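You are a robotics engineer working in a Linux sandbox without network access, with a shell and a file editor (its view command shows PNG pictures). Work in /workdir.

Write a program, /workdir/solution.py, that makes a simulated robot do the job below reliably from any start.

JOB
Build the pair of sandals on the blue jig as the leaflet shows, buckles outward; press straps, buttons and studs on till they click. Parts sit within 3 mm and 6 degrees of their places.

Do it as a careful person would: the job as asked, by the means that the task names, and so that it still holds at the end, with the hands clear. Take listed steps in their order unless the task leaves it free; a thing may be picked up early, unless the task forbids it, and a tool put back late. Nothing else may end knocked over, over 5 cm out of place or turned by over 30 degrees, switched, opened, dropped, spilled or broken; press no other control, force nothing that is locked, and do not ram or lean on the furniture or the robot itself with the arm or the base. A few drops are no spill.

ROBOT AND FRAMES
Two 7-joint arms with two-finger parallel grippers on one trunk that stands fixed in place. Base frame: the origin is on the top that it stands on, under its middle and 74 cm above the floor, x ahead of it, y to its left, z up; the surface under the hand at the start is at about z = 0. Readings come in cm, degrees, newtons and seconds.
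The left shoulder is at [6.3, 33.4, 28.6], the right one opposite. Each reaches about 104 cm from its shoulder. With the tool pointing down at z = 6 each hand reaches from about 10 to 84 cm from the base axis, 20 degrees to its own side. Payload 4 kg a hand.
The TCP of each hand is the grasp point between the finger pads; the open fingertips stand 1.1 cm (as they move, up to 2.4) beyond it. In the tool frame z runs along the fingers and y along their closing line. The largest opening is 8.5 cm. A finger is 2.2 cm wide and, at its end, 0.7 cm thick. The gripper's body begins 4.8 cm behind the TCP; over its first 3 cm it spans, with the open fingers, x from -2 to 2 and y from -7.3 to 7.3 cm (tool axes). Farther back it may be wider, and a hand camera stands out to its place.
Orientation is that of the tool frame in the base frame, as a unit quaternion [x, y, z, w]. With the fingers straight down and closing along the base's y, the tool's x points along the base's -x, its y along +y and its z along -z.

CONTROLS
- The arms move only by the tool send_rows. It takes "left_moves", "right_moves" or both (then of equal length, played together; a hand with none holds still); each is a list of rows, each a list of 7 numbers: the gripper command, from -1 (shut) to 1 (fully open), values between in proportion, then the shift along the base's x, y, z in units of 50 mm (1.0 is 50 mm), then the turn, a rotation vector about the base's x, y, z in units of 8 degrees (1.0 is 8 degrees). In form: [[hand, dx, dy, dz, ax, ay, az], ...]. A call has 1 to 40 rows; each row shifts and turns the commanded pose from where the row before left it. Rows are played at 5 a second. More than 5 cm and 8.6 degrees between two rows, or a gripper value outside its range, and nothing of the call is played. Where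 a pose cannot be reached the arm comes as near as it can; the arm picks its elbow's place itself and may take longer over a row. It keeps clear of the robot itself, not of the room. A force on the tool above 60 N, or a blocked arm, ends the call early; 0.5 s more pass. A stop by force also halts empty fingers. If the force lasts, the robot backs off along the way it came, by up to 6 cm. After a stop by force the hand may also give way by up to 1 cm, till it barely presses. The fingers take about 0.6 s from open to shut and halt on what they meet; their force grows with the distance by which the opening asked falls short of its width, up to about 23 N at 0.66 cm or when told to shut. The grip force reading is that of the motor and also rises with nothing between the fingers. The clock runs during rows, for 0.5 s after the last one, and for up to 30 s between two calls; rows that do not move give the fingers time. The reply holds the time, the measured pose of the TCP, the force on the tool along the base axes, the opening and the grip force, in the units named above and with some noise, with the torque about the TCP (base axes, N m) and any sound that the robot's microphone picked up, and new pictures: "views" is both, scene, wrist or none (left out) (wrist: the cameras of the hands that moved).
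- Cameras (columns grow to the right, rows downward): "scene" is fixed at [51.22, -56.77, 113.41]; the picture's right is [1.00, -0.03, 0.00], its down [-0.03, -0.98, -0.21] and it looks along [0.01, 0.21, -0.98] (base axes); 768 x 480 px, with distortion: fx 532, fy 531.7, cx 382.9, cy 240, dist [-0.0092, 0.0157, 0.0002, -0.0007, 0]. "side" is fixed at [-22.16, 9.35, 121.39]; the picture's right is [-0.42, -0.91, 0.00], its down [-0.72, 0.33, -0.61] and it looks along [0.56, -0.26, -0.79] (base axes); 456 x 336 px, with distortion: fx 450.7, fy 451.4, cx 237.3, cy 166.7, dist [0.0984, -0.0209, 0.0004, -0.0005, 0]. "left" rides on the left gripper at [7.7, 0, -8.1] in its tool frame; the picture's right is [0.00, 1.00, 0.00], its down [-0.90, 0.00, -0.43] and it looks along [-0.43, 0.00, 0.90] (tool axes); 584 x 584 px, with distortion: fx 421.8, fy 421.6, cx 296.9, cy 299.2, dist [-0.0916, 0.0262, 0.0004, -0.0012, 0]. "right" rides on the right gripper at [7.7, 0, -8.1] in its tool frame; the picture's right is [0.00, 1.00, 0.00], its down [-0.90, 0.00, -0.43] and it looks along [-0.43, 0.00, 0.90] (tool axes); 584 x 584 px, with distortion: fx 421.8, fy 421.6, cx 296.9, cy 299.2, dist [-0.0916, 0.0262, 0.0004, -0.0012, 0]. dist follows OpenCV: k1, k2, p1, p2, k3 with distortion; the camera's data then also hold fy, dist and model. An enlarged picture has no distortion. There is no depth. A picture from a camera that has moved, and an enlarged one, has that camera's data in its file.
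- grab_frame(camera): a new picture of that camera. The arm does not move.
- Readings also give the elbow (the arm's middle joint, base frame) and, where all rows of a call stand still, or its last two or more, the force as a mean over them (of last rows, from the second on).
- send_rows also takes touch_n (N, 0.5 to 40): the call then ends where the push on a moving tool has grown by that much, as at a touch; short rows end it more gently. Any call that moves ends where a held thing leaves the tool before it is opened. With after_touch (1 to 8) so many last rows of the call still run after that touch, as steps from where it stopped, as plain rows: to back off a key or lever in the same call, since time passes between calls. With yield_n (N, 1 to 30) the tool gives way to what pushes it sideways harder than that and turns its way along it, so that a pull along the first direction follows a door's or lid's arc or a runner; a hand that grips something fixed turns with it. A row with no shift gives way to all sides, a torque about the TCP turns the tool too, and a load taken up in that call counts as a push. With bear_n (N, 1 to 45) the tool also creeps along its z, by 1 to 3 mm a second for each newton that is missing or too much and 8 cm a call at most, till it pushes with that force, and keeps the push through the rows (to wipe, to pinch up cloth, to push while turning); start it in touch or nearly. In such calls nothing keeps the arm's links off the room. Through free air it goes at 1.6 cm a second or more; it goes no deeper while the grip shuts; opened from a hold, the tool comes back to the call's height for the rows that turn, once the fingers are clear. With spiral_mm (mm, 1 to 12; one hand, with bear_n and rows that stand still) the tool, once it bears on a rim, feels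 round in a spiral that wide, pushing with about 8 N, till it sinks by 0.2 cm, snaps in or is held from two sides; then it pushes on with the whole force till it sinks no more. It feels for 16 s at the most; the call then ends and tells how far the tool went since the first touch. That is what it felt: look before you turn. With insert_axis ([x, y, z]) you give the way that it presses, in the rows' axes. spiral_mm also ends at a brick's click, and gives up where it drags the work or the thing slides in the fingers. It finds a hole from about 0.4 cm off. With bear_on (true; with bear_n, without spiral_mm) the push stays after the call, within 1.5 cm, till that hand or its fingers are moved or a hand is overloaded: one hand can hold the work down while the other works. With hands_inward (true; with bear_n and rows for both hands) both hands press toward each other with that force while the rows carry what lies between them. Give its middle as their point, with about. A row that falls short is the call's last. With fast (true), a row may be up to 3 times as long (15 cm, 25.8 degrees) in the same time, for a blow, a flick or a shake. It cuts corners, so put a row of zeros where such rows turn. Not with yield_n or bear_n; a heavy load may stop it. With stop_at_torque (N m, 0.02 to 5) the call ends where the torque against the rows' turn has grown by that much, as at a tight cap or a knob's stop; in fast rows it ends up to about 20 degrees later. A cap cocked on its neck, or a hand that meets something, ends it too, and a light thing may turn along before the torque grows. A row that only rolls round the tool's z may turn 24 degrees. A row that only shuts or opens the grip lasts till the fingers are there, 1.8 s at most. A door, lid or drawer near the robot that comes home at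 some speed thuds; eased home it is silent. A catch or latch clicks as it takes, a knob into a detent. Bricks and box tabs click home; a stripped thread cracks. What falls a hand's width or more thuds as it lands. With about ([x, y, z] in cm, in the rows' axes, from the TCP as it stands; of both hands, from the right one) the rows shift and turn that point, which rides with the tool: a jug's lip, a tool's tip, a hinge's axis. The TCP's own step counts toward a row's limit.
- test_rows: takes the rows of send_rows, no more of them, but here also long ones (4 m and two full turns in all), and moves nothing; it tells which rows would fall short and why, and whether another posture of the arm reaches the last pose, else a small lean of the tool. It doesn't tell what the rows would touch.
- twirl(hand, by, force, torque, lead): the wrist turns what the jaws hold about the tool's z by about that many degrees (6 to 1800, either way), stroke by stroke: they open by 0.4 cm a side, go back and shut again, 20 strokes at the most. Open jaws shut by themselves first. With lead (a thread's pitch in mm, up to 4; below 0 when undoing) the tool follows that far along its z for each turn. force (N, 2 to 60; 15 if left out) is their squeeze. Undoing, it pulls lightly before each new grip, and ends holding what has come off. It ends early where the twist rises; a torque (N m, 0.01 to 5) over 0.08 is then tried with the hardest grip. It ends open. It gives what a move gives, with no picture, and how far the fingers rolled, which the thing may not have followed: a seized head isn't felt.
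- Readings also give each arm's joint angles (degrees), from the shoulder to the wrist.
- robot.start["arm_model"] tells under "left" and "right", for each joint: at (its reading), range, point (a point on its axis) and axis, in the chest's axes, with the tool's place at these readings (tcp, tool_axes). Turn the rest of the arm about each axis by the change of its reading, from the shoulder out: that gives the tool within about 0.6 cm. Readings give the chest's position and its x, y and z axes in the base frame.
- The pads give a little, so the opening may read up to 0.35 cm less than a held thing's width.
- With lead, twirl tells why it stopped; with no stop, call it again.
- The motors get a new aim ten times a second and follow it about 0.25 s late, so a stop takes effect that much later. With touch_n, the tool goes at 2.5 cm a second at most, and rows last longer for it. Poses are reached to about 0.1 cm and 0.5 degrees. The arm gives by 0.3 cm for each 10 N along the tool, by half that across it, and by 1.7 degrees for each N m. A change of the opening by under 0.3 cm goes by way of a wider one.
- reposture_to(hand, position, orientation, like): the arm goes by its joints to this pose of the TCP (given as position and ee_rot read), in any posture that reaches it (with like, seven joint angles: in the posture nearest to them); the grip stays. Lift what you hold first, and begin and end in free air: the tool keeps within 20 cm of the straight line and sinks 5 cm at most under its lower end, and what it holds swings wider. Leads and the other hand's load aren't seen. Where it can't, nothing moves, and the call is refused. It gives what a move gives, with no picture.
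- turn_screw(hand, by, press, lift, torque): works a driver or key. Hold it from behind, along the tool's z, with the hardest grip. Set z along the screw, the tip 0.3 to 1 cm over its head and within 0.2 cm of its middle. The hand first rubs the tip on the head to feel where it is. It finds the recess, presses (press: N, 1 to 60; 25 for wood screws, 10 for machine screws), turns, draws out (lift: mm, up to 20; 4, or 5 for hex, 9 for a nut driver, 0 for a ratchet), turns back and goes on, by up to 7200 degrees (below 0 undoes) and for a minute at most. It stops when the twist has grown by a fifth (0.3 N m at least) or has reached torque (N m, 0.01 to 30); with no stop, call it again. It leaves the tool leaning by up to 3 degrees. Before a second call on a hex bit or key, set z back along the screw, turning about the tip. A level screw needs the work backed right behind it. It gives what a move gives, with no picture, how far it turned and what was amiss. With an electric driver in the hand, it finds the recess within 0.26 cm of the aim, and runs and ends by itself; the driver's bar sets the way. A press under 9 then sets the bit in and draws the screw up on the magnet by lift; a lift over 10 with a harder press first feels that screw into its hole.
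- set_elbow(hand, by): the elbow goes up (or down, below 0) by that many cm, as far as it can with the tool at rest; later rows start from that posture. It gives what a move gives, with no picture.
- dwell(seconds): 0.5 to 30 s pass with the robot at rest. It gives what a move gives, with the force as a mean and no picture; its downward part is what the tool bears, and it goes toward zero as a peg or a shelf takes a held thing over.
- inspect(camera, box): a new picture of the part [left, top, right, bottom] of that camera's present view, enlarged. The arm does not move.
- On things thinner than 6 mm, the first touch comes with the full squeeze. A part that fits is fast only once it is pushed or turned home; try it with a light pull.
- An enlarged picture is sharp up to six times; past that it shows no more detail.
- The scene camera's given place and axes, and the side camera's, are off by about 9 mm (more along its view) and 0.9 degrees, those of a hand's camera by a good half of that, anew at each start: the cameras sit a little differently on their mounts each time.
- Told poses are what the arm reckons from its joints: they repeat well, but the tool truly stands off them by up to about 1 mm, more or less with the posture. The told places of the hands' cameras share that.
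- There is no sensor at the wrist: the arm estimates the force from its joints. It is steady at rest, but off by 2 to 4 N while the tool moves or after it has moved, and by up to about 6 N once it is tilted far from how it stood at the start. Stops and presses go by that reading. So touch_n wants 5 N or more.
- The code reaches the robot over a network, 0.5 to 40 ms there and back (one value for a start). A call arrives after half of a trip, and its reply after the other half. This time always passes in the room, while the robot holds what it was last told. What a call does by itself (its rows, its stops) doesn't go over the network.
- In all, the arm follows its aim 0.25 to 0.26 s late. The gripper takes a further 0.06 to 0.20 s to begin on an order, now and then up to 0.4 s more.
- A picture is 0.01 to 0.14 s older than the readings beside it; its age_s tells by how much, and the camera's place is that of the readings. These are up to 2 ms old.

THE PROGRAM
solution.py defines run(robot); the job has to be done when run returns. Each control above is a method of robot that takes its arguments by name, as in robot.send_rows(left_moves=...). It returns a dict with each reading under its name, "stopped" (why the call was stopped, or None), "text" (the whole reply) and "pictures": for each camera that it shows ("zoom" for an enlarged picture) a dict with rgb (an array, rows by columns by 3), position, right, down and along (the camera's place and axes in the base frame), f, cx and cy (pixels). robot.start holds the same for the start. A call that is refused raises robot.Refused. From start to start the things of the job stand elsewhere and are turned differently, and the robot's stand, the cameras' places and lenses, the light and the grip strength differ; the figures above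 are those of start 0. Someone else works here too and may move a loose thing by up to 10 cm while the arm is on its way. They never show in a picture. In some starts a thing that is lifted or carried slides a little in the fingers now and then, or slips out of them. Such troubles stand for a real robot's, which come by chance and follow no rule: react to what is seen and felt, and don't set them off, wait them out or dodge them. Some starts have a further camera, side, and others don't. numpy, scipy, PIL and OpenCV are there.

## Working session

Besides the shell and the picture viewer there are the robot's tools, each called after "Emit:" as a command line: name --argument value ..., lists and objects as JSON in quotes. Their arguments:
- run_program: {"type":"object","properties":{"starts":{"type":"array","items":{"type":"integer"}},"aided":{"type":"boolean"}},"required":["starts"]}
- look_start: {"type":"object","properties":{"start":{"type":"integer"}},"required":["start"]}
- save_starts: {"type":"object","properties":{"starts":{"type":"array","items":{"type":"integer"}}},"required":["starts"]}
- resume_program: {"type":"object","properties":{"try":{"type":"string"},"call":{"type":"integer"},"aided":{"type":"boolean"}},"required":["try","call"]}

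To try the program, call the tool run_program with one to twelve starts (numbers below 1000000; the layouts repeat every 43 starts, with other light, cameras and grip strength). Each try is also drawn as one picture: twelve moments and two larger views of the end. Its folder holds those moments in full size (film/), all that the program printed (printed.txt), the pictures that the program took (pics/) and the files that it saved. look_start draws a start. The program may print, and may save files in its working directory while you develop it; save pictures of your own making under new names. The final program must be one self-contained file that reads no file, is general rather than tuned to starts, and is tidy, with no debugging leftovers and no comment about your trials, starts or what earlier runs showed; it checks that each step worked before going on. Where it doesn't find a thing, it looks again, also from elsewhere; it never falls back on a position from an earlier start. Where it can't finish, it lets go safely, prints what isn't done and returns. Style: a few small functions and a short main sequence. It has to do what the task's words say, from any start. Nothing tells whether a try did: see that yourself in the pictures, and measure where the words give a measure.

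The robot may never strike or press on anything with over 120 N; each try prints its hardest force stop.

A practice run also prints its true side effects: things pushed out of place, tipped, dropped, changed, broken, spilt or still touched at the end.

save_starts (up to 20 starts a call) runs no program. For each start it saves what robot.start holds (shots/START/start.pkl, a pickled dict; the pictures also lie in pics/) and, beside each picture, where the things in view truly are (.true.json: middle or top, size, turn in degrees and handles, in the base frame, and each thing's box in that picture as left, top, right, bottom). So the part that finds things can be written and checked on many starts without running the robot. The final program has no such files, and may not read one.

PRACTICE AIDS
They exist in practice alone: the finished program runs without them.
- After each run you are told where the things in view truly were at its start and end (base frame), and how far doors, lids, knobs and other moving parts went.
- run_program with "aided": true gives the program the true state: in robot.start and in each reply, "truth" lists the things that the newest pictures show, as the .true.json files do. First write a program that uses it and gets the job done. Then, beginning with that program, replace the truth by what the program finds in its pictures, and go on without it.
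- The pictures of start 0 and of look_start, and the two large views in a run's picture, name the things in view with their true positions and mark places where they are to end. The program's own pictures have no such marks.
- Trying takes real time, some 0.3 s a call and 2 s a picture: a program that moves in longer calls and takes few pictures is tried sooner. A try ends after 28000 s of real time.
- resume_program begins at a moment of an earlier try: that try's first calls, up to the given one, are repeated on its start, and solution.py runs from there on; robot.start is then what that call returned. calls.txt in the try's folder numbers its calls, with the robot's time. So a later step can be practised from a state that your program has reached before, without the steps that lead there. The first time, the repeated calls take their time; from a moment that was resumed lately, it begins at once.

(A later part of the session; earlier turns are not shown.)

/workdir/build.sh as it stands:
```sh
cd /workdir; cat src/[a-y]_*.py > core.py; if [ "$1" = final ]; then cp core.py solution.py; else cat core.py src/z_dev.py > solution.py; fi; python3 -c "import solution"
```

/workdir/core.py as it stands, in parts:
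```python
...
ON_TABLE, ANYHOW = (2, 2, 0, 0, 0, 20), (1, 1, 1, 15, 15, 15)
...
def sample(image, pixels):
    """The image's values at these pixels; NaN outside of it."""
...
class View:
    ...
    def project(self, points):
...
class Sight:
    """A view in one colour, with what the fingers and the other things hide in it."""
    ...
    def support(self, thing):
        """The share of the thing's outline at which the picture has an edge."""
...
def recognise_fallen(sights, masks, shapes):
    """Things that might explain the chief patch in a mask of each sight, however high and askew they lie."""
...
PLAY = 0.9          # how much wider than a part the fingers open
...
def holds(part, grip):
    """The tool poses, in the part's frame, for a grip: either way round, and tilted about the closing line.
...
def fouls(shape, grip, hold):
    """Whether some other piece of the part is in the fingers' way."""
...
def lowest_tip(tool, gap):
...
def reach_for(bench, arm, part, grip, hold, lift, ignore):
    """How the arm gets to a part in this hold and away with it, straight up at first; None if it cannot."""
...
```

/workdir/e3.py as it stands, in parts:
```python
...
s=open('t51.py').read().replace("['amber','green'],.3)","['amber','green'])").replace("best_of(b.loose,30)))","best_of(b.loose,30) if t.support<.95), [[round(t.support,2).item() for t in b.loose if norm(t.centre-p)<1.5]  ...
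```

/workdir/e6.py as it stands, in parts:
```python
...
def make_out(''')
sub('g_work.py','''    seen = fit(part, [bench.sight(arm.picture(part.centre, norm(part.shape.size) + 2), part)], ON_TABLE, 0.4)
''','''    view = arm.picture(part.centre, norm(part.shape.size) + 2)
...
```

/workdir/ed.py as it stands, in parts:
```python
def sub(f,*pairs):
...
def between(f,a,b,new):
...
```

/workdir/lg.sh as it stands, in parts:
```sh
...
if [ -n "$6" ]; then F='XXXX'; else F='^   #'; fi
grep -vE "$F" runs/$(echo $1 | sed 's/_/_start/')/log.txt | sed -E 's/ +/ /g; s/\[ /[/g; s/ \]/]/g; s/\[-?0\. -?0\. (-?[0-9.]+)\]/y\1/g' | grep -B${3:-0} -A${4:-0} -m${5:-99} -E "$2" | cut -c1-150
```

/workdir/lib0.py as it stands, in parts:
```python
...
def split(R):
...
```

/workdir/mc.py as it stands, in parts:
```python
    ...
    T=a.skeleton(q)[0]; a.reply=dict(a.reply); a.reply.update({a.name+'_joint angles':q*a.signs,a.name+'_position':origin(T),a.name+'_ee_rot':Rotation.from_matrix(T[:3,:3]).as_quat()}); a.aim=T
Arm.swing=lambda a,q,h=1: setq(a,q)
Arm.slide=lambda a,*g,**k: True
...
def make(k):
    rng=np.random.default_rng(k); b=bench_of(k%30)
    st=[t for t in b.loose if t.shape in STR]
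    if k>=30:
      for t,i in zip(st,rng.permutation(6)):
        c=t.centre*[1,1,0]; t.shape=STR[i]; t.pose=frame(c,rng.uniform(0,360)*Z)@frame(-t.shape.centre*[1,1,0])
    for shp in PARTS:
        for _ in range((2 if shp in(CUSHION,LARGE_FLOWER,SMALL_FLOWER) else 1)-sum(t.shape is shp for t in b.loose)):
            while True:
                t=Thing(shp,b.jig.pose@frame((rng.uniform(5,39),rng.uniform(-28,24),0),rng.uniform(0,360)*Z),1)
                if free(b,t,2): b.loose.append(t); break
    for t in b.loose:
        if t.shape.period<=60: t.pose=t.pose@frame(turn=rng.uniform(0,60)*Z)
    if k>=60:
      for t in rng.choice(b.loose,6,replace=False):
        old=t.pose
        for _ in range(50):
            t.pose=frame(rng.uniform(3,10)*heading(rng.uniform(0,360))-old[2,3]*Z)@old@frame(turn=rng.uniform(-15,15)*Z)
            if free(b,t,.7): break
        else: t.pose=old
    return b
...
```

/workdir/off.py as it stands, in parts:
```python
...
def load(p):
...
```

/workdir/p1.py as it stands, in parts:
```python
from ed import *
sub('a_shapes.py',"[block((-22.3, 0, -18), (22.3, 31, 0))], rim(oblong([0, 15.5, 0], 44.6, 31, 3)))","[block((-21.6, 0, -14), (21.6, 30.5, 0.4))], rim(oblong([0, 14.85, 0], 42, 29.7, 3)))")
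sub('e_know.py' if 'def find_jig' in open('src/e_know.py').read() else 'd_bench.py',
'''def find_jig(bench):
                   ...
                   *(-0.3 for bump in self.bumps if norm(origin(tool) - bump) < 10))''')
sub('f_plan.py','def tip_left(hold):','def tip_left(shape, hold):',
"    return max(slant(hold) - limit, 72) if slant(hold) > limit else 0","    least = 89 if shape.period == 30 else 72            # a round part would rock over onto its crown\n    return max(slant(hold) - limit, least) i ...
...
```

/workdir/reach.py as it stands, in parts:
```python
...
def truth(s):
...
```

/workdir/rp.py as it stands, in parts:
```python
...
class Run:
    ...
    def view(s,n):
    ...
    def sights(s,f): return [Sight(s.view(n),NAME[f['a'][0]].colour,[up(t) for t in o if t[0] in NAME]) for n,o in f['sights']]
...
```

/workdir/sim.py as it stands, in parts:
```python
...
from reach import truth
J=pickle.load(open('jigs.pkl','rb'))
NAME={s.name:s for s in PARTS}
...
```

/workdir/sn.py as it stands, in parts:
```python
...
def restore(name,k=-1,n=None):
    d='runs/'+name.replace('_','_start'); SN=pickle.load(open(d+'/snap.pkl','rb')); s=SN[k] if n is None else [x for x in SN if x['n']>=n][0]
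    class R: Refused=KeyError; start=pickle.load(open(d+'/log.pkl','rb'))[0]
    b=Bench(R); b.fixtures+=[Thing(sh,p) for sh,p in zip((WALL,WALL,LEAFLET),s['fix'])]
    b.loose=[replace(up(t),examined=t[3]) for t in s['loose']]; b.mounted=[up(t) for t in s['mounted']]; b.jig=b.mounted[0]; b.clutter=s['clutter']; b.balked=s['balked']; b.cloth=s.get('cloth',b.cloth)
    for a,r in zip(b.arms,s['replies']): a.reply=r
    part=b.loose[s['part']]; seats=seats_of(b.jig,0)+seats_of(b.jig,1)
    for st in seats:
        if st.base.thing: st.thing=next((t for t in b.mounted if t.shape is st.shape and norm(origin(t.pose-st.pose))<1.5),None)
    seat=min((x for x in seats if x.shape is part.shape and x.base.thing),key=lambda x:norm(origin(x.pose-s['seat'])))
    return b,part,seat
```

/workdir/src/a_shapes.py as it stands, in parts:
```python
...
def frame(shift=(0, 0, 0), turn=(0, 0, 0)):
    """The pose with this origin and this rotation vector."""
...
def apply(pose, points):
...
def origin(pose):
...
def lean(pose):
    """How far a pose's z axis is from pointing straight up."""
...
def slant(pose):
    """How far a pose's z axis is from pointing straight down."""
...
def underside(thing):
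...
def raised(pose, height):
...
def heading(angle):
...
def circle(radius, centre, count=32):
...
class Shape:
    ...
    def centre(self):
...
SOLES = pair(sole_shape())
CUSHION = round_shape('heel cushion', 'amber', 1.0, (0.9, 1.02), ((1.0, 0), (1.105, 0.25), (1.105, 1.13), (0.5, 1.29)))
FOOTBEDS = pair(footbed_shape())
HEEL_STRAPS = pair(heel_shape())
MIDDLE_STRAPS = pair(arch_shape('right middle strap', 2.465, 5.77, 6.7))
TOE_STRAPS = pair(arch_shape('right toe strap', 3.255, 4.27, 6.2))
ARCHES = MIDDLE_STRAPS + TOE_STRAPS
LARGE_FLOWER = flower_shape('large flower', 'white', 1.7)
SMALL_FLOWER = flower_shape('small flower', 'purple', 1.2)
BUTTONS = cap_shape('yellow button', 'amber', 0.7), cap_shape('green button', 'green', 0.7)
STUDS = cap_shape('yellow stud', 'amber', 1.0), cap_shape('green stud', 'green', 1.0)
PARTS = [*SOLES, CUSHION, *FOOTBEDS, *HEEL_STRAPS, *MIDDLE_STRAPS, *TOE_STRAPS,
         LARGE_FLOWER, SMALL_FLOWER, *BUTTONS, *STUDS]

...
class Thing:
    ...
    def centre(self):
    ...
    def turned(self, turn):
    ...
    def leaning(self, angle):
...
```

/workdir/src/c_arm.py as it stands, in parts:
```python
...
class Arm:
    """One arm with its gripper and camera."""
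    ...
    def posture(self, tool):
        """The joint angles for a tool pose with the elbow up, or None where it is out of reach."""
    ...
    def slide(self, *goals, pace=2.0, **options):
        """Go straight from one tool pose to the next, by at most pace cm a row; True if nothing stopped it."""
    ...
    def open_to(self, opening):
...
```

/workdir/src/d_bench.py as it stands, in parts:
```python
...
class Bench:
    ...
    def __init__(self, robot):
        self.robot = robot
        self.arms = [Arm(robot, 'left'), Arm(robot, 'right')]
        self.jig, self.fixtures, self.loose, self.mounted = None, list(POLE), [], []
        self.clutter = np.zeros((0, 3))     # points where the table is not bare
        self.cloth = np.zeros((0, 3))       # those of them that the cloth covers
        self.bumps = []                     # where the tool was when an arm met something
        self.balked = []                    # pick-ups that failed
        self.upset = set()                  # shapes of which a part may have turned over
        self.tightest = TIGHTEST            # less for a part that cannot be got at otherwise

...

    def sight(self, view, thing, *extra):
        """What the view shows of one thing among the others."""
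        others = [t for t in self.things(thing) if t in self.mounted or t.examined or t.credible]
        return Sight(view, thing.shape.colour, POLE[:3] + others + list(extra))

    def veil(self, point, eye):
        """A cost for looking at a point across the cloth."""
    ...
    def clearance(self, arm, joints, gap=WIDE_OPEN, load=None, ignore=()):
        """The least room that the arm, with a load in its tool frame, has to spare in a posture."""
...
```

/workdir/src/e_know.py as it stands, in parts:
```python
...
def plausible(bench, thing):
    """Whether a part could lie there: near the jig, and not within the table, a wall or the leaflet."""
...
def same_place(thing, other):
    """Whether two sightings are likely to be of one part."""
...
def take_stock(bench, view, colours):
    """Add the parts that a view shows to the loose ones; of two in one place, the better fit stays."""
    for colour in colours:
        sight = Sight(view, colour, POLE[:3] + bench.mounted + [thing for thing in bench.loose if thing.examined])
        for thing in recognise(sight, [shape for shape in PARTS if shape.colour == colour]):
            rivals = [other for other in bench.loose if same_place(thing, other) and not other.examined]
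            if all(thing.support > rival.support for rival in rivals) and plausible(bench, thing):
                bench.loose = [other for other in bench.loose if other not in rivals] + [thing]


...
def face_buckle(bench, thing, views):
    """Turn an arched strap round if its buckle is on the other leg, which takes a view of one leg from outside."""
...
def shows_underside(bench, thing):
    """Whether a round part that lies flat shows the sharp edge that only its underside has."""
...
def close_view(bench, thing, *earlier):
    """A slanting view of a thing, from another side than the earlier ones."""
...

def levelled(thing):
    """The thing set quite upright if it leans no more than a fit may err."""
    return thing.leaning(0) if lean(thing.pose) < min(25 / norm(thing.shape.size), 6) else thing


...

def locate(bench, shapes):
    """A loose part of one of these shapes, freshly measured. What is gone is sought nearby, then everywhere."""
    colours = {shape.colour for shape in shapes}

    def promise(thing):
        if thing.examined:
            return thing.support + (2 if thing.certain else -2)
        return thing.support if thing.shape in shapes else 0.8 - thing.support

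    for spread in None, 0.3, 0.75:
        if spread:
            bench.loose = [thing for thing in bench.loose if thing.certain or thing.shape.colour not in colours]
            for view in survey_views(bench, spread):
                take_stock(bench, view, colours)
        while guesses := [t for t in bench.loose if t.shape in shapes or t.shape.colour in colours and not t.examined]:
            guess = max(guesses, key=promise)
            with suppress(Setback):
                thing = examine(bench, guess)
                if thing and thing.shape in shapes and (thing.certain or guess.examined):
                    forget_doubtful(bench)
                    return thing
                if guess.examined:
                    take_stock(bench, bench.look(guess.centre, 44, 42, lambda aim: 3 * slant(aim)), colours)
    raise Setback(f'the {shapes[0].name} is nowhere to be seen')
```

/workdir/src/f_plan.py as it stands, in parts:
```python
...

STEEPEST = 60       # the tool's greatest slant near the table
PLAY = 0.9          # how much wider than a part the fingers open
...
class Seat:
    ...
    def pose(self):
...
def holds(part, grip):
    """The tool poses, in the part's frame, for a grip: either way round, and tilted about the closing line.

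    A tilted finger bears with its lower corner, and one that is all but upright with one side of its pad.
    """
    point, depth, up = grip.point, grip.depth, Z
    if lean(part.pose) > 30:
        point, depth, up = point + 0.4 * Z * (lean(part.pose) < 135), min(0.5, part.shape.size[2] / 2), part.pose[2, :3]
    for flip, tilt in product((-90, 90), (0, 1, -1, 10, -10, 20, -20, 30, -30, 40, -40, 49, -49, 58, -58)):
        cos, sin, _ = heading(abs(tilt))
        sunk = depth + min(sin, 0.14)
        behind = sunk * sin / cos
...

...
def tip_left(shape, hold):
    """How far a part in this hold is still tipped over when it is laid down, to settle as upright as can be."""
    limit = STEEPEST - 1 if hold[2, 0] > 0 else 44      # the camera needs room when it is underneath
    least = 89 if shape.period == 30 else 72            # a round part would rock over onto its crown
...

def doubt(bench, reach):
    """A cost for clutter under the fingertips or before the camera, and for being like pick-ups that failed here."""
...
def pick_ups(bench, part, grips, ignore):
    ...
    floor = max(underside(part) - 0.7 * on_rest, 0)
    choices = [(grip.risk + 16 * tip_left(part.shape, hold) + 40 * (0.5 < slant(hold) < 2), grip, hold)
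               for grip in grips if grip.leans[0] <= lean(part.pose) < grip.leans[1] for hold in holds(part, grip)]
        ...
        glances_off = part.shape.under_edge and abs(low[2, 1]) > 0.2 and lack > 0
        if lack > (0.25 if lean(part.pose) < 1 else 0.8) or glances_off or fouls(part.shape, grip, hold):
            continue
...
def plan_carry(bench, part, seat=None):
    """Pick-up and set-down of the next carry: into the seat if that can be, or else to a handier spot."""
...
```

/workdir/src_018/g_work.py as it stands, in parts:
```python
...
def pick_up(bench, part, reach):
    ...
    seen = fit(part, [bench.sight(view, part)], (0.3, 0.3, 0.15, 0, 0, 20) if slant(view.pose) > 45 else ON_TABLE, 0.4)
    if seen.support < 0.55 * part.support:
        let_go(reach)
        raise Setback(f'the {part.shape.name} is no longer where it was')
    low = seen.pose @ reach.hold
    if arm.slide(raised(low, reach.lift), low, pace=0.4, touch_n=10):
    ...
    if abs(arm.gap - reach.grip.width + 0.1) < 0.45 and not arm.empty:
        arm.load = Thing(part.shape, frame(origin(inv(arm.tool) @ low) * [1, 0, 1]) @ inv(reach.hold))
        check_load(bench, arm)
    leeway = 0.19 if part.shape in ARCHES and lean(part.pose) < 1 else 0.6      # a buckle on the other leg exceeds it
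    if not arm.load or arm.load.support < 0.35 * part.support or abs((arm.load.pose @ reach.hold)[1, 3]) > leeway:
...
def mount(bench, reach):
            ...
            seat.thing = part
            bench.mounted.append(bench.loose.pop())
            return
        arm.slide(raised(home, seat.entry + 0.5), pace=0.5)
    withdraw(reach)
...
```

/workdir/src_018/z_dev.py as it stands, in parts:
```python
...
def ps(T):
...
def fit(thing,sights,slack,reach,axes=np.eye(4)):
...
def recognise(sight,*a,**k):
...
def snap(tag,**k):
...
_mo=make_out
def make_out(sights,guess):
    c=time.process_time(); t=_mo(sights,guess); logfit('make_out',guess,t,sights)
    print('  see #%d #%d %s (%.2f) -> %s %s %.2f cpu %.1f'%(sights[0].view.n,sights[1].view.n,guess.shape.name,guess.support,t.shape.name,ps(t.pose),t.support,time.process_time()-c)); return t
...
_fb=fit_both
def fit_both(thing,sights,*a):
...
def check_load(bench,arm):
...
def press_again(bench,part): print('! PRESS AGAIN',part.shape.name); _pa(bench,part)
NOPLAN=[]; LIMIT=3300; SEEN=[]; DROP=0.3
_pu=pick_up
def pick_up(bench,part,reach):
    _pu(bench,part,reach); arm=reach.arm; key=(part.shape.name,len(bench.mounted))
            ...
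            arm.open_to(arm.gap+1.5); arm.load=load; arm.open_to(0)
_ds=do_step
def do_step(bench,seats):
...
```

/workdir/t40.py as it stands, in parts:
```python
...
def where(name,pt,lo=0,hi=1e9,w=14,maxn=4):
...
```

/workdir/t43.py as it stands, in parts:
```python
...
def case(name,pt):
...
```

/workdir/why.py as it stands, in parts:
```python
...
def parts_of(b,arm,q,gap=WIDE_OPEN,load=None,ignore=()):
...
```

```bash
cd /workdir && cat > t70.py <<'EOF'
from rp import *
r=Run('018_start1')
for n in 119,183,243,261:
    f=[f for f in r.fits if f['who']=='make_out' and f['n']==n][0]; si=r.sights(f)
    for sh in CUSHION,STUDS[0]:
        t=S._fb(Thing(sh,frame((58.5,-24,1))),si,ON_TABLE,.3); print(n,sh.name,ps(t.pose),round(t.support,2),[round(s.support(t),2) for s in si])
v=r.view(181); print((sample(v.rgb,v.project(np.array([58.5,-24,1.0])+circle(1.1,.4*Z,12)))*255).round())
EOF
python3 t70.py; cat mc.txt; ps aux | grep mc.py | head -2
```

```text
119 heel cushion [ 58.53 -24.09   1.  ] [-0.  0.  4.] 0.48 [np.float64(0.8), np.float64(0.4)]
119 yellow stud [ 58.52 -23.92   1.  ] [-0.  -0.  12.1] 0.11 [np.float64(0.47), np.float64(0.13)]
183 heel cushion [ 58.57 -24.11   1.  ] [-0.  -0.  -1.5] 0.5 [np.float64(0.53), np.float64(0.78)]
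183 yellow stud [ 58.53 -24.21   1.  ] [-0.  -0.  -1.9] 0.21 [np.float64(0.49), np.float64(0.21)]
243 heel cushion [ 58.58 -24.11   1.  ] [ 0.  -0.   0.4] 0.48 [np.float64(0.44), np.float64(0.78)]
243 yellow stud [ 58.39 -24.08   1.  ] [  0.    0.  -30.5] 0.46 [np.float64(0.25), np.float64(0.54)]
261 heel cushion [ 58.56 -24.11   1.  ] [-0.  -0.   5.4] 0.6 [np.float64(0.42), np.float64(0.43)]
261 yellow stud [ 58.54 -23.93   1.  ] [ 0.   0.  18.1] 0.31 [np.float64(0.56), np.float64(0.15)]
[[120.  80.  52.]
 [ 75.  63.  58.]
 [ 76.  54.  40.]
 [ 79.  54.  37.]
 [ 68.  54.  50.]
 [ 67.  74.  87.]
 [ 74.  90. 111.]
 [255. 217. 131.]
 [257. 216. 116.]
 [256. 212. 114.]
 [256. 205. 102.]
 [257. 197.  94.]]
agent     9562  0.0  0.0   4320  2636 ?        S    23:17   0:00 grep mc.py
```

```bash
cd /workdir && cat > t71.py <<'EOF'
from sn import *
from reach import truth
from t40 import where
J=pickle.load(open('jigs.pkl','rb')); im=np.full((800,1200,3),255,np.uint8)
def px(p): return (int(650+9*p[0]),int(400-9*p[1]))
for d in sorted(glob.glob('runs/018_*')):
    SN=pickle.load(open(d+'/snap.pkl','rb'))
    if SN:
        for p in apply(inv(SN[0]['mounted'][0][1]),SN[0]['cloth']): cv2.circle(im,px(p),2,(0,200,255),-1)
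        if d.endswith('t10'): print(apply(inv(SN[0]['mounted'][0][1]),[88.4,-.9,0]))
for s in range(30):
    F=inv(frame([*J[s][:2],0],J[s][2]*Z))
    for t in truth(s):
        c=(0,0,255) if any(k in t['name'] for k in('button','stud','cushion')) else (255,0,255) if 'strap' in t['name'] else (200,200,200)
        p=apply(F,t['centre']); cv2.circle(im,px(p),5,c,-1)
        if p[0]<-31: cv2.putText(im,str(s),px(p+.6),0,.4,(0,0,0))
a=where('018_10',[88.4,-.9,.8],453,520,w=30,maxn=2)
cv2.imwrite('v/m.png',np.hstack([im,np.vstack((a+[im[:400,:400]*0]*2)[:2])]))
EOF
python3 t71.py
```

```text
[15.65 43.7   0.  ]
```

View /workdir/v/m.png

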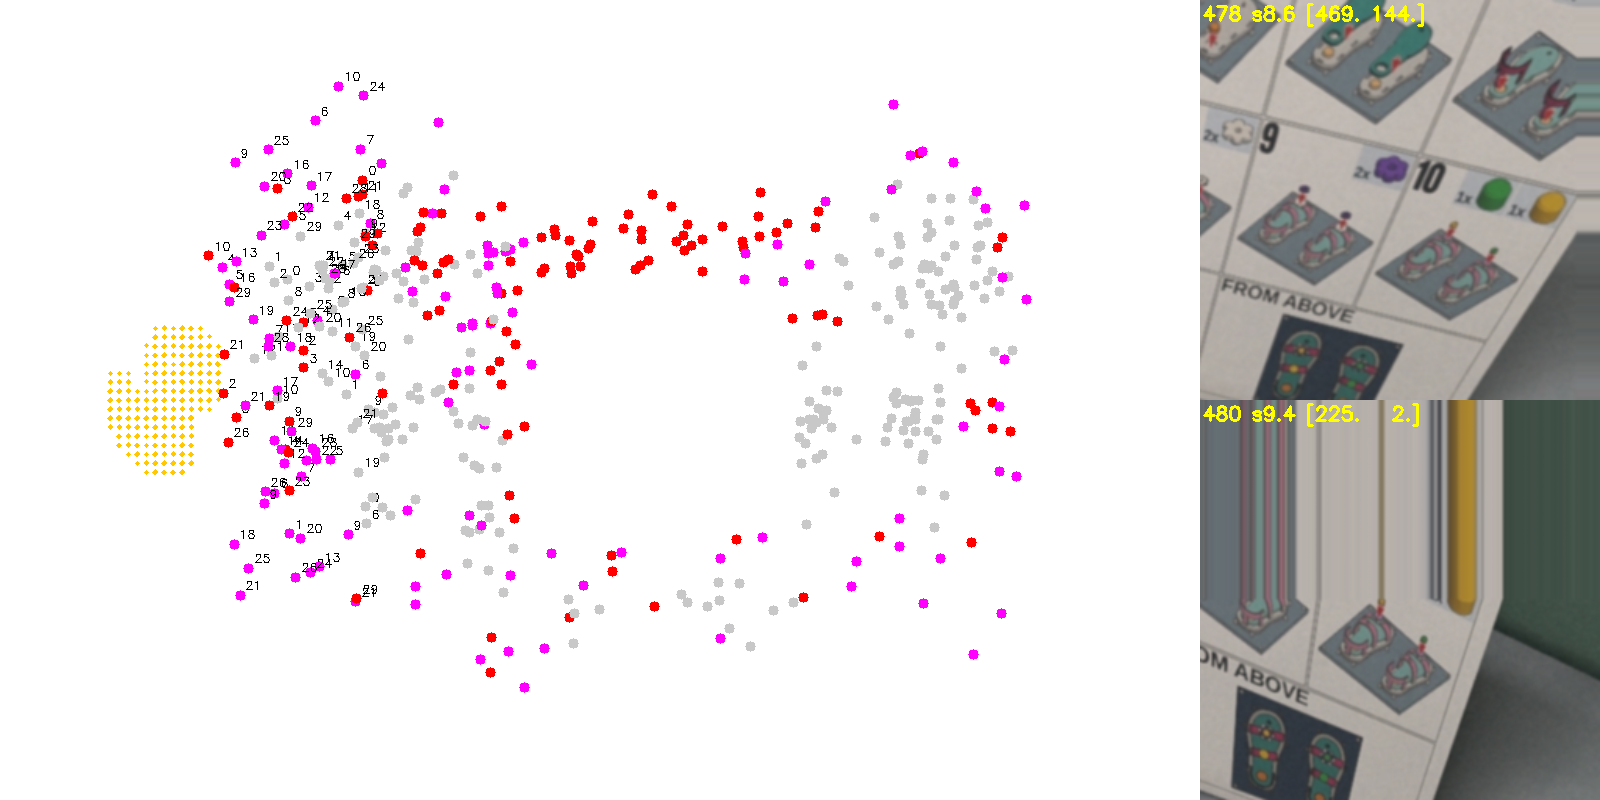

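```bash
cd /workdir && cat > p2.py <<'EOF'
from ed import *
sub('a_shapes.py','''PARTS = [*SOLES, CUSHION, *FOOTBEDS, *HEEL_STRAPS, *MIDDLE_STRAPS, *TOE_STRAPS,
         LARGE_FLOWER, SMALL_FLOWER, *BUTTONS, *STUDS]''','''PARTS = [*SOLES, *FOOTBEDS, *HEEL_STRAPS, *ARCHES, *BUTTONS, *STUDS] + 2 * [CUSHION, LARGE_FLOWER, SMALL_FLOWER]''')
sub('d_bench.py','''        self.bumps = []  ''','''        self.unmounted = list(PARTS)
        self.bumps = []  ''','''    def sight(self, view, thing''','''    def shapes(self, colour):
        """What a loose part of this colour can be."""
        return [shape for shape in dict.fromkeys(self.unmounted) if shape.colour == colour]

    def sight(self, view, thing''')
sub('e_know.py',"recognise(sight, [shape for shape in PARTS if shape.colour == colour])","recognise(sight, bench.shapes(colour))")
between('e_know.py','def levelled(','def locate(','''def settled(thing, sights):
    """The thing laid quite flat, and at its usual height, as far as it is off by no more than a fit may err."""
    flat = 180 * round(lean(thing.pose) / 180)
    if abs(lean(thing.pose) - flat) < min(25 / norm(thing.shape.size), 6):
        thing = thing.leaning(flat)
        rise = min(np.subtract(thing.shape.levels, underside(thing)), key=abs)
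        if 0.01 < abs(rise) < 0.25:
            thing.pose = fit(Thing(thing.shape, raised(thing.pose, rise)), sights, ON_TABLE, 0.3).pose
    return thing


def make_out(bench, sights, guess):
    """The part that two sights show near a guess: as parts are laid out if that fits, or else however it lies."""
    def merit(thing):
        expected = thing in found or thing is askew[-1] and guess.examined
        return thing.support + 0.04 * expected + 0.04 * (lean(thing.pose) < 20) + 0.1 * (thing.shape in bench.upset)

    shapes = bench.shapes(guess.shape.colour)
    found = [fit_both(thing, sights, ON_TABLE, 0.3) for thing in recognise(sights[0], shapes)]
    sure = [thing for thing in found if thing.certain]
    if sure:
        return min(sure, key=lambda thing: norm(thing.centre - guess.centre))
    fallen = [thing for masks in zip(*map(Sight.masks, sights)) for thing in recognise_fallen(sights, masks, shapes)]
    askew = [fit_both(thing, sights, ANYHOW, 0.4) for thing in fallen + [guess]]
    return settled(max(found + askew, key=merit), sights)


def study(bench, guess):
    """What lies near a guess, and the two sights that show it best; further sides are tried while it half fits."""
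    thing, views = guess, [close_view(bench, guess)]
    for _ in range(3):
        views.append(close_view(bench, thing, *views))
        sights = sorted((bench.sight(view, guess) for view in views), key=lambda sight: -sight.support(thing))[:2]
        thing = make_out(bench, sights, thing)
        if thing.certain or thing.support < 0.45:
            break
    return thing, sights


def examine(bench, guess):
    """Look closely at what was seen from afar, and return what is there now."""
    try:
        thing, sights = study(bench, guess)
    finally:
        bench.loose.remove(guess)
    if not (thing.credible and plausible(bench, thing)):
        return None
    if thing.shape in bench.upset and thing.shape.under_edge and abs(thing.pose[2, 2]) > 0.7:
        if shows_underside(bench, thing) != (lean(thing.pose) > 90):
            thing = settled(fit_both(thing.turned(180 * thing.pose[:3, 0]), sights, ANYHOW, 0.4), sights)
    bench.loose = [other for other in bench.loose if not same_place(thing, other)] + [thing]
    thing.examined = True
    if thing.shape in ARCHES and lean(thing.pose) < 1:
        face_buckle(bench, thing, [sight.view for sight in sights])
    return thing


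''')
sub('f_plan.py','STEEPEST = 60 ','STEEPEST = 65 ',"30, -30, 40, -40, 49, -49, 58, -58","30, -30, 37, -37, 43, -43, 50, -50, 58, -58",
"if lack > (0.25 if","if lack > (0.3 if")
between('f_plan.py','    limit = STEEPEST - 1','def doubt','''    limit = 59 if hold[2, 0] > 0 else 44        # the camera needs room when it is underneath
    least = 89 if shape.period == 30 else 72    # from less, a round part rocks over onto its crown
    return max(slant(hold) - limit - 5, least) if slant(hold) > limit else 0


''')
sub('g_work.py','''    if seen.support < 0.55 * part.support:
''','''    shows = seen.support > 0.55 * part.support
    if not (shows or bench.veil(part.centre, origin(view.pose))):
''','low = seen.pose @ reach.hold','low = (seen if shows else part).pose @ reach.hold',
''' @ inv(reach.hold))
        check_load(bench, arm)
''',''' @ inv(reach.hold), part.support)
        if shows:
            check_load(bench, arm)
''','''            bench.mounted.append(bench.loose.pop())
''','''            bench.mounted.append(bench.loose.pop())
            bench.unmounted.remove(part.shape)
''')
sub('z_dev.py','def make_out(sights,guess):','def make_out(bench,sights,guess):','t=_mo(sights,guess)','t=_mo(bench,sights,guess)')
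between('z_dev.py','def pick_up(bench,part,reach):','_ds=do_step','''PEND=[]
def drop(arm,rng):
    print('! DROP',arm.load.shape.name); load=arm.load; arm.load=None; a=arm.aim
    t=frame(origin(a),rng.uniform(0,20)*heading(rng.uniform(0,360)))@frame(-origin(a))@a
    if (q:=arm.posture(t)) is not None and BENCH.clearance(arm,q)>2.5: arm.slide(t)
    arm.open_to(arm.gap+1.5); arm.load=load; arm.open_to(0)
def pick_up(bench,part,reach):
    PEND.clear(); _pu(bench,part,reach); arm=reach.arm; key=(part.shape.name,len(bench.mounted))
    if 'truth' in bench.robot.start and key not in SEEN:
        SEEN.append(key); rng=np.random.default_rng([len(SEEN),int(abs(bench.jig.centre[1])*100),SEED])
        if rng.random()<DROP*(0.6 if part.shape.rims is not None else 1):
            f=rng.uniform(-.3,1.1)
            if f<0: drop(arm,rng)
            PEND.append((min(f,1),rng))
_gl=Arm.glide
def _g(arm,joints):
    if PEND and arm.load:
        f,rng=PEND.pop(); _gl(arm,arm.joints+f*(joints-arm.joints)); drop(arm,rng)
    return _gl(arm,joints)
Arm.glide=_g
''')
sub('z_dev.py','DROP=0.3','DROP=0.0; SEED=1')
EOF
python3 p2.py && sh build.sh && cat > t72.py <<'EOF'
from t43 import *
for c in (('018_2',[86.9,-47.1,1.1]),('018_1',[91,-45.6,1]),('018_12',[100.58,-23.83,1]),('018_8',[48.82,-5.28,1]),('018_14',[34,31.2,0]),('018_14',[19.35,21.3,0])):
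    b,part,seat=case(*c); b.balked=[]
    F=b.fixtures[-1].pose; b.fixtures[-1].pose=F@frame(turn=12*X)
    for t in (-.35,-.65,-.95):
        b.tightest=t; S.NOPLAN.clear(); S.BENCH=b
        if plan_carry(b,part,seat)[0]: break
EOF
sed -i 's/for shp in PARTS:/for shp in dict.fromkeys(PARTS):/' mc.py; python3 t72.py; cat mc.txt
```

```text
PLAN small flower [ 87.24 -46.7    0.74] [ 0.  -0.  35.6] 1.0 right tilt 20 cost 155 133 home cpu 0.2
PLAN small flower [ 90.94 -45.7    0.  ] [-0.  -0.  -2.6] 1.0 right tilt 30 cost 339 177 home cpu 0.3
NOPLAN right middle strap [100.58 -23.83   0.88] [ 90.   -9.7 176.1]
NOPLAN right middle strap [100.58 -23.83   0.88] [ 90.   -9.7 176.1]
NOPLAN right middle strap [100.58 -23.83   0.88] [ 90.   -9.7 176.1]
NOPLAN yellow button [48.82 -5.28  0.95] [ 117.1   -3.6 -133. ]
PLAN yellow button [48.82 -5.28  0.95] [ 117.1   -3.6 -133. ] 0.98 right tilt 31 cost 2246 17 RELAY [49.73  1.45  0.7 ] [  89.   -15.  -149.7] cpu 1.3
PLAN large flower [34.   31.22  0.52] [178.6  -2.7  36.8] 0.86 left tilt 43 cost 1657 677 RELAY [49.24 19.73  1.44] [ 57.  -55.5  13.2] cpu 3.5
PLAN large flower [19.35 21.32  0.58] [177.1   0.5  49.1] 0.95 right tilt 43 cost 1535 706 RELAY [51.21  9.27  1.44] [ 72.   0. 180.] cpu 2.9
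```

```bash
cd /workdir && cat > t73.py <<'EOF'
from t43 import *
from collections import Counter
for c in (('018_12',[100.58,-23.83,1]),('018_8',[48.82,-5.28,1])):
    b,part,seat=case(*c); b.balked=[]; F=b.fixtures[-1].pose; b.fixtures[-1].pose=F@frame(turn=12*X); C=Counter()
    for grip in part.shape.grips:
        if not grip.leans[0] <= lean(part.pose) < grip.leans[1]: continue
        for hold in holds(part,grip):
            low=part.pose@hold; lack=max(max(underside(part),0)+.1-lowest_tip(low,grip.width),0); hold=inv(part.pose)@raised(low,lack)
            for arm in b.arms:
                q=arm.posture(part.pose@hold)
                if q is not None and slant(low)<65:
                    ok=bool(reach_for(b,arm,part,grip,hold,1.8,[part]))
                    C[(round(grip.angle),round(grip.width,1),'lack' if lack>.8 else 'glance' if part.shape.under_edge and abs(low[2,1])>.2 and lack>0 else 'foul' if fouls(part.shape,grip,hold) else 'OK' if ok else parts_of(b,arm,q,grip.width+PLAY,ignore=[part]).split()[1])]+=1
    print(dict(C))
EOF
python3 t73.py; ps aux | grep mc.py | head -1
```

```text
{}
{(0, 1.4, 'jig'): 45, (0, 1.4, 'table'): 3, (0, 1.4, 'left'): 1, (15, 1.4, 'glance'): 58, (30, 1.4, 'glance'): 12, (30, 1.4, 'lack'): 46, (45, 1.4, 'lack'): 28, (60, 1.4, 'lack'): 14, (75, 1.4, 'lack'): 4, (90, 1.4, 'lack'): 12, (105, 1.4, 'lack'): 24, (120, 1.4, 'lack'): 36, (135, 1.4, 'glance'): 4, (135, 1.4, 'lack'): 50, (150, 1.4, 'glance'): 51, (165, 1.4, 'left'): 36, (165, 1.4, 'jig'): 14, (165, 1.4, 'large'): 2, (165, 1.4, 'table'): 2}
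```

```bash
cd /workdir && cat z_exp.py >> solution.py && python3 -c "import solution"
```

```text
(no output)
```

Emit:
run_program --starts '[11,13]' --aided true

```text
start 11: the program ran to its end; ended at 1298 s after 667 calls; force stops 0; side effects: none; picture: runs/019_start11/film.png
truly, at the start (base frame, cm): left sandal sole middle [30.9, 17.3, 1.2], turned -90.0 degrees; left footbed middle [27.6, 27.2, 2.0], turned -91.0 degrees; heel cushion middle [49.4, 5.1, 0.6], turned -27.0 degrees; large flower middle [41.8, 32.5, 2.0], turned -87.0 degrees; small flower middle [41.5, 38.5, 2.0], turned -87.0 degrees; right sandal sole middle [10.5, -9.4, 1.2], turned -5.0 degrees; right footbed middle [38.3, -21.2, 2.0], turned -78.0 degrees; heel cushion middle [52.1, -0.2, 0.6], turned -164.0 degrees; large flower middle [39.4, -31.6, 2.0], turned -75.0 degrees; small flower middle [40.9, -37.4, 2.0], turned -75.0 degrees; left toe strap middle [1.6, 12.6, 3.1], turned -31.0 degrees; left middle strap middle [30.0, 39.3, 3.4], turned -63.0 degrees; left heel strap middle [50.1, 13.0, 2.6], turned -164.0 degrees; flower button middle [49.6, -13.5, 0.6], turned 8.0 degrees; strap stud middle [56.7, 29.1, 0.6], turned 134.0 degrees; right toe strap middle [58.2, -37.1, 3.1], turned 123.0 degrees
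truly, at the end (base frame, cm): left sandal sole middle [30.9, 17.3, 1.2], turned -90.0 degrees; left footbed middle [27.6, 27.2, 2.0], turned -91.0 degrees; heel cushion middle [49.4, 5.1, 0.6], turned -27.0 degrees; large flower middle [41.8, 32.5, 2.0], turned -87.0 degrees; small flower middle [52.8, -21.6, 0.3], turned -28.0 degrees; right sandal sole middle [10.5, -9.4, 1.2], turned -5.0 degrees; right footbed middle [38.3, -21.2, 2.0], turned -78.0 degrees; heel cushion middle [53.2, -8.5, 0.6], turned 0.0 degrees; large flower middle [49.9, 32.8, 0.3], turned 55.0 degrees; small flower middle [40.9, -37.4, 2.0], turned -75.0 degrees; left toe strap middle [1.6, 12.6, 3.1], turned -31.0 degrees; left middle strap middle [30.0, 39.3, 3.4], turned -63.0 degrees; left heel strap middle [50.1, 13.0, 2.6], turned -164.0 degrees; flower button middle [51.0, -2.4, 0.6], turned -50.0 degrees; strap stud middle [15.3, 5.6, 0.6], turned -145.0 degrees; right toe strap middle [58.2, -37.1, 3.1], turned 123.0 degrees
Setback: the yellow button is no longer where it was
END sim 1298 real 1625 cpu 163 pics 152

start 13: the program ran to its end; ended at 1345 s after 700 calls; force stops 0; side effects: none; picture: runs/019_start13/film.png
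truly, at the start (base frame, cm): left sandal sole middle [24.2, -28.3, 1.2], turned -20.0 degrees; left footbed middle [28.2, -0.8, 2.0], turned -37.0 degrees; heel cushion middle [16.2, -13.0, 0.6], turned -151.0 degrees; large flower middle [46.9, 4.4, 2.0], turned -25.0 degrees; small flower middle [41.5, 7.0, 2.0], turned -25.0 degrees; right sandal sole middle [48.8, -41.1, 1.2], turned 131.0 degrees; right footbed middle [63.1, -42.7, 2.0], turned -50.0 degrees; heel cushion middle [51.3, -3.0, 0.6], turned -64.0 degrees; large flower middle [73.7, -31.4, 2.0], turned -23.0 degrees; small flower middle [79.2, -33.8, 2.0], turned -23.0 degrees; left toe strap middle [39.7, -6.9, 3.1], turned 58.0 degrees; left middle strap middle [7.2, -6.1, 3.4], turned 18.0 degrees; left heel strap middle [24.6, 24.4, 2.6], turned -65.0 degrees; flower button middle [60.7, -10.0, 0.6], turned -134.0 degrees; strap stud middle [34.3, -11.2, 0.6], turned -107.0 degrees; right toe strap middle [69.0, -53.8, 3.1], turned 17.0 degrees
truly, at the end (base frame, cm): left sandal sole middle [24.2, -28.3, 1.2], turned -20.0 degrees; left footbed middle [28.2, -0.8, 2.0], turned -37.0 degrees; heel cushion middle [16.2, -13.0, 0.6], turned -151.0 degrees; large flower middle [46.9, 4.4, 2.0], turned -25.0 degrees; small flower middle [37.5, -35.0, 0.3], turned 105.0 degrees; right sandal sole middle [48.8, -41.1, 1.2], turned 131.0 degrees; right footbed middle [63.1, -42.7, 2.0], turned -50.0 degrees; heel cushion middle [65.0, -30.6, 0.6], turned -143.0 degrees; large flower middle [65.6, -15.8, 0.3], turned -105.0 degrees; small flower middle [79.2, -33.8, 2.0], turned -23.0 degrees; left toe strap middle [39.7, -6.9, 3.1], turned 58.0 degrees; left middle strap middle [7.2, -6.1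, 3.4], turned 18.0 degrees; left heel strap middle [24.6, 24.4, 2.6], turned -65.0 degrees; flower button middle [35.1, -46.0, 0.6], turned -62.0 degrees; strap stud middle [53.6, -2.2, 0.6], turned 58.0 degrees; right toe strap middle [69.0, -53.8, 3.1], turned 17.0 degrees
Setback: the heel cushion is no longer where it was
END sim 1345 real 1643 cpu 151 pics 154
```

```bash
cd /workdir; for s in 11 13; do grep -E '^TOP|^SIDE|Setback|Not done|NOPLAN|leant' runs/019_start$s/log.txt | sed -E 's/#[0-9]+ //; s/(heel|yellow) //' | tr '\n' ';'; echo; done; grep -h 'PLAN.*flower' runs/019_start*/log.txt | sed -E 's/ +/ /g' | cut -c1-140; cat mc.txt
```

```text
TOP cushion 0 0;TOP cushion 0 0;SIDE cushion 91 92;TOP cushion 180 180;SIDE cushion 91 92;SIDE cushion 91 92;TOP cushion 0 0;TOP large flower 0 0;TOP large flower 180 180;TOP large flower 180 180;TOP large flower 0 0;TOP small flower 0 0;TOP small flower 180 180;SIDE small flower 90 90;TOP small flower 0 0;TOP button 0 0;SIDE button 90 88;TOP button 173 180;SIDE button 90 92;Setback: the button is no longer where it was;SIDE button 90 93;TOP button 0 0;TOP stud 0 0;TOP stud 180 180;SIDE stud 90 89;TOP stud 0 0;
TOP cushion 0 0;Setback: the cushion is no longer where it was;TOP cushion 0 0;SIDE cushion 91 93;TOP cushion 173 173;SIDE cushion 91 92;TOP cushion 0 0;TOP large flower 0 0;TOP large flower 180 180;TOP large flower 0 0;TOP small flower 0 0;TOP small flower 180 180;TOP small flower 180 180;TOP small flower 180 180;SIDE small flower 90 90;TOP small flower 163 163;TOP small flower 0 0;TOP button 0 0;TOP button 179 180;SIDE button 90 86;TOP button 0 0;TOP stud 0 0;TOP stud 180 180;TOP stud 180 180;SIDE stud 90 90;TOP stud 0 0;
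PLAN large flower [ 39.41 -31.66 2.2 ] [180. 0. 44.7] 0.98 left tilt 37 cost 1608 911 RELAY [49.36 31.72 1.5 ] [ -68.8 58.2 -176.7] cpu 2.3
PLAN large flower [49.32 33.25 0.5 ] [180. 0. -0.2] 0.92 left tilt 10 cost 1752 517 RELAY [ 27.19 -28.31 1.73] [108.3 28.7 39. ] cpu 5.3
PLAN large flower [ 27.89 -29.78 0.5 ] [180. -0. 49.2] 0.95 left tilt 43 cost 1531 1034 RELAY [49.41 31.69 1.45] [-58.6 -55.9 123.1] cpu 1.9
PLAN small flower [41.48 38.52 2.2 ] [180. 0. 32.8] 0.82 right tilt 50 cost 1573 808 RELAY [51.06 -2.51 1.01] [72. 0. 90.] cpu 2.2
PLAN small flower [49.58 -2.67 0.5 ] [-180. -0. 0.3] 0.99 right tilt 20 cost 1646 901 RELAY [ 49.37 -32.27 1.23] [-96.9 -29.8 168.5] cpu 2.5
PLAN small flower [ 49.52 -32.06 1.14] [-90.1 -34.8 164.8] 1.0 right tilt 5 cost 1276 103 RELAY [ 53.19 -22.31 1.1 ] [ -69.4 -28.4 -160.1] c
PLAN large flower [ 73.65 -31.43 2.2 ] [180. -0. 36.5] 0.97 left tilt 43 cost 1544 851 RELAY [ 33.82 -47.32 1.45] [ -73. -0. -180.] cpu 3.5
PLAN large flower [ 33.6 -46.02 0.5 ] [-180. -0. 21.4] 0.94 right tilt 37 cost 1586 794 RELAY [ 63.36 -14.88 1.5 ] [79. 0. 45.] cpu 2.6
PLAN small flower [41.37 6.89 2.2 ] [-180. -0. 34.7] 0.96 right tilt 50 cost 1573 634 RELAY [ 35.23 -46.39 1.01] [-72. 0. 0.] cpu 1.7
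PLAN small flower [ 35.2 -47.9 0.5] [180. 0. 26.3] 0.99 right tilt 20 cost 1655 836 RELAY [53.82 -2.5 1.23] [-180. -84. 135.] cpu 2.4
PLAN small flower [52.86 -1.68 0.5 ] [-180. 0. 23.6] 1.0 right tilt 20 cost 1645 853 RELAY [ 35.3 -46.39 1.23] [-96.9 29.8 11.5] cpu 2.0
PLAN small flower [ 34.87 -45.1 0.5 ] [-180. -0. 24.2] 0.99 right tilt 20 cost 1655 836 RELAY [53.82 -2.5 1.23] [-180. -84. 135.] cpu 2.5
PLAN small flower [53.36 -2.64 1.16] [ 90.6 -48.2 44.1] 1.0 right tilt 39 cost 342 541 RELAY [ 63.54 -15.06 -0. ] [ 0. 0. 90.] cpu 2.0
PLAN small flower [ 63.38 -14.87 0.79] [164.4 7.1 92.8] 1.0 right tilt 44 cost 1531 471 RELAY [ 36.77 -36.04 1.01] [ 57. 55.5 -58.2] cpu 3.6
0 310s KNOW there is no place to look from; lefsol there is no place to look ,FAIL [ 42. -47.]; rigsol there is no place to look ,FAIL [ 66. -42.]; heecus there is no place to look ,FAIL [ 35. -27.],12s; heecus there is no place to look ,FAIL [ 69. -65.]; leffoo there is no place to look ,FAIL [ 24. -14.],15s; rigfoo there is no place to look ,FAIL [ 74. -47.],14s; lefheestr there is no place to look ,FAIL [ 30. -31.],19s; righeestr there is no place to look ,FAIL [ 63. -58.],18s; lefmidstr there is no place to look ,FAIL [ 38. -13.],16s; rigmidstr there is no place to look ,FAIL [ 91. -44.]; leftoestr there is no place to look ,FAIL [56. -6.],18s; rigtoestr there is no place to look ,FAIL [ 56. -59.],25s; larflo there is no place to look ,FAIL [37.  4.],18s; larflo there is no place to look ,FAIL [ 90. -37.]; smaflo there is no place to look ,FAIL [36. 10.],20s; smaflo there is no place to look ,FAIL [ 96. -38.]; yelbut there is no place to look ,FAIL [49. 12.]; grebut there is no place to look ,FAIL [ 60. -71.],36s; yelstu there is no place to look ,FAIL [ 74. -20.]; grestu there is no place to look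 ,FAIL [ 87. -50.],15s
1 391s KNOW there is no place to look from; lefsol there is no place to look ,FAIL [ 38. -14.]; rigsol there is no place to look ,FAIL [ 47. -50.]; heecus there is no place to look ,FAIL [ 69. -22.]; heecus there is no place to look ,FAIL [ 67. -12.]; leffoo there is no place to look ,FAIL [31. -4.]; rigfoo there is no place to look ,FAIL [ 77. -52.]; lefheestr there is no place to look ,FAIL [ 35. -38.],16s; righeestr there is no place to look ,FAIL [ 74. -63.]; lefmidstr there is no place to look ,FAIL [ 16. -11.],14s; rigmidstr there is no place to look ,FAIL [ 62. -57.],22s; leftoestr there is no place to look ,FAIL [ 21. -36.],23s; rigtoestr there is no place to look ,FAIL [ 77. -26.],28s; larflo there is no place to look ,FAIL [39.  8.],30s; larflo there is no place to look ,FAIL [ 89. -40.],12s; smaflo there is no place to look ,FAIL [35. 12.],31s; smaflo there is no place to look ,FAIL [ 95. -41.]; yelbut there is no place to look ,FAIL [56. -1.],22s; grebut there is no place to look ,FAIL [ 69. -45.],31s; yelstu there is no place to look ,FAIL [50.  3.],36s; grestu there is no place to look ,FAIL [ 64. -64.],45s
2 379s KNOW there is no place to look from; lefsol there is no place to look ,FAIL [ 27. -31.]; rigsol there is no place to look ,FAIL [ 66. -43.]; heecus there is no place to look ,FAIL [ 49. -46.],15s; heecus there is no place to look ,FAIL [30.  3.]; leffoo there is no place to look ,FAIL [31. -7.],14s; rigfoo there is no place to look ,FAIL [ 73. -50.],19s; lefheestr there is no place to look ,FAIL [ 38. -17.],23s; righeestr there is no place to look ,FAIL [ 45. -54.],25s; lefmidstr there is no place to look ,FAIL [46. -8.],21s; rigmidstr there is no place to look ,FAIL [ 54. -54.],31s; leftoestr there is no place to look ,FAIL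 [51.  4.],20s; rigtoestr there is no place to look ,FAIL [ 96. -37.]; larflo there is no place to look ,FAIL [37.  6.],21s; larflo there is no place to look ,FAIL [ 86. -44.],13s; smaflo there is no place to look ,FAIL [33. 11.],21s; smaflo there is no place to look ,FAIL [ 91. -46.]; yelbut there is no place to look ,FAIL [20.  6.],22s; grebut there is no place to look ,FAIL [ 82. -31.],21s; yelstu there is no place to look ,FAIL [57. -1.],29s; grestu there is no place to look ,FAIL [ 79. -25.],29s
3 301s KNOW there is no place to look from; lefsol there is no place to look ,FAIL [ 28. -12.]; rigsol there is no place to look ,FAIL [ 30. -52.]; heecus there is no place to look ,FAIL [ 53. -22.]; heecus there is no place to look ,FAIL [57.  9.]; leffoo there is no place to look ,FAIL [31. -4.]; rigfoo there is no place to look ,FAIL [ 26. -63.]; lefheestr there is no place to look ,FAIL [14. -8.]; righeestr there is no place to look ,FAIL [ 14. -59.]; lefmidstr there is no place to look ,FAIL [ 51. -14.],15s; rigmidstr there is no place to look ,FAIL [ 23. -71.]; leftoestr there is no place to look ,FAIL [65. -8.]; rigtoestr there is no place to look ,FAIL [ 50. -72.]; larflo there is no place to look ,FAIL [47. -0.],24s; larflo there is no place to look ,FAIL [ 40. -67.],15s; smaflo there is no place to look ,FAIL [46.  6.],24s; smaflo there is no place to look ,FAIL [ 42. -73.],12s; yelbut there is no place to look ,FAIL [44. -8.],33s; grebut there is no place to look ,FAIL [ 10. -65.],25s; yelstu there is no place to look ,FAIL [38.  6.],31s; grestu there is no place to look ,FAIL [ 13. -51.],21s
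4 340s KNOW there is no place to look from; lefsol there is no place to look ,FAIL [31. -3.]; rigsol there is no place to look ,FAIL [ 48. -37.]; heecus there is no place to look ,FAIL [45. -4.]; heecus there is no place to look ,FAIL [ 38. -48.]; leffoo there is no place to look ,FAIL [18. -2.]; rigfoo there is no place to look ,FAIL [ 56. -42.],12s; lefheestr there is no place to look ,FAIL [21. 12.]; righeestr there is no place to look ,FAIL [ 49. -57.],12s; lefmidstr there is no place to look ,FAIL [ 18. -15.],15s; rigmidstr there is no place to look ,FAIL [ 72. -42.],15s; leftoestr there is no place to look ,FAIL [18. 24.],13s; rigtoestr there is no place to look ,FAIL [ 64. -47.],17s; larflo there is no place to look ,FAIL [32. 12.],19s; larflo there is no place to look ,FAIL [ 66. -31.],21s; smaflo there is no place to look ,FAIL [30. 18.],19s; smaflo there is no place to look ,FAIL [ 72. -34.],24s; yelbut there is no place to look ,FAIL [46.  1.],26s; grebut there is no place to look ,FAIL [ 61. -54.],22s; yelstu there is no place to look ,FAIL [9. 4.],19s; grestu there is no place to look ,FAIL [ 37. -40.],42s
```

```bash
cd /workdir && pkill -f 'python3 mc.py'; sed -i 's/^Arm.swing=lambda a,q,h=1: setq(a,q)/Arm.swing=Arm.glide=lambda a,q,h=1: setq(a,q) or True/' mc.py; python3 - <<'EOF'
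from ed import *
sub('f_plan.py','''def doubt(bench, reach):''','''def drawback(shape, grip, hold):
    """A cost for a hold that is second choice or leaves the part tipped over."""
    tip = tip_left(shape, hold)
    return grip.risk + 40 * (0.5 < slant(hold) < 2) + 16 * tip + 3 * max(tip - 80, 0) ** 2


def doubt(bench, reach):''',"(grip.risk + 16 * tip_left(part.shape, hold) + 40 * (0.5 < slant(hold) < 2), grip, hold)","(drawback(part.shape, grip, hold), grip, hold)")
sub('z_dev.py','DROP=0.0','DROP=0.15')
EOF
sh build.sh
```

```text
(no output)
```

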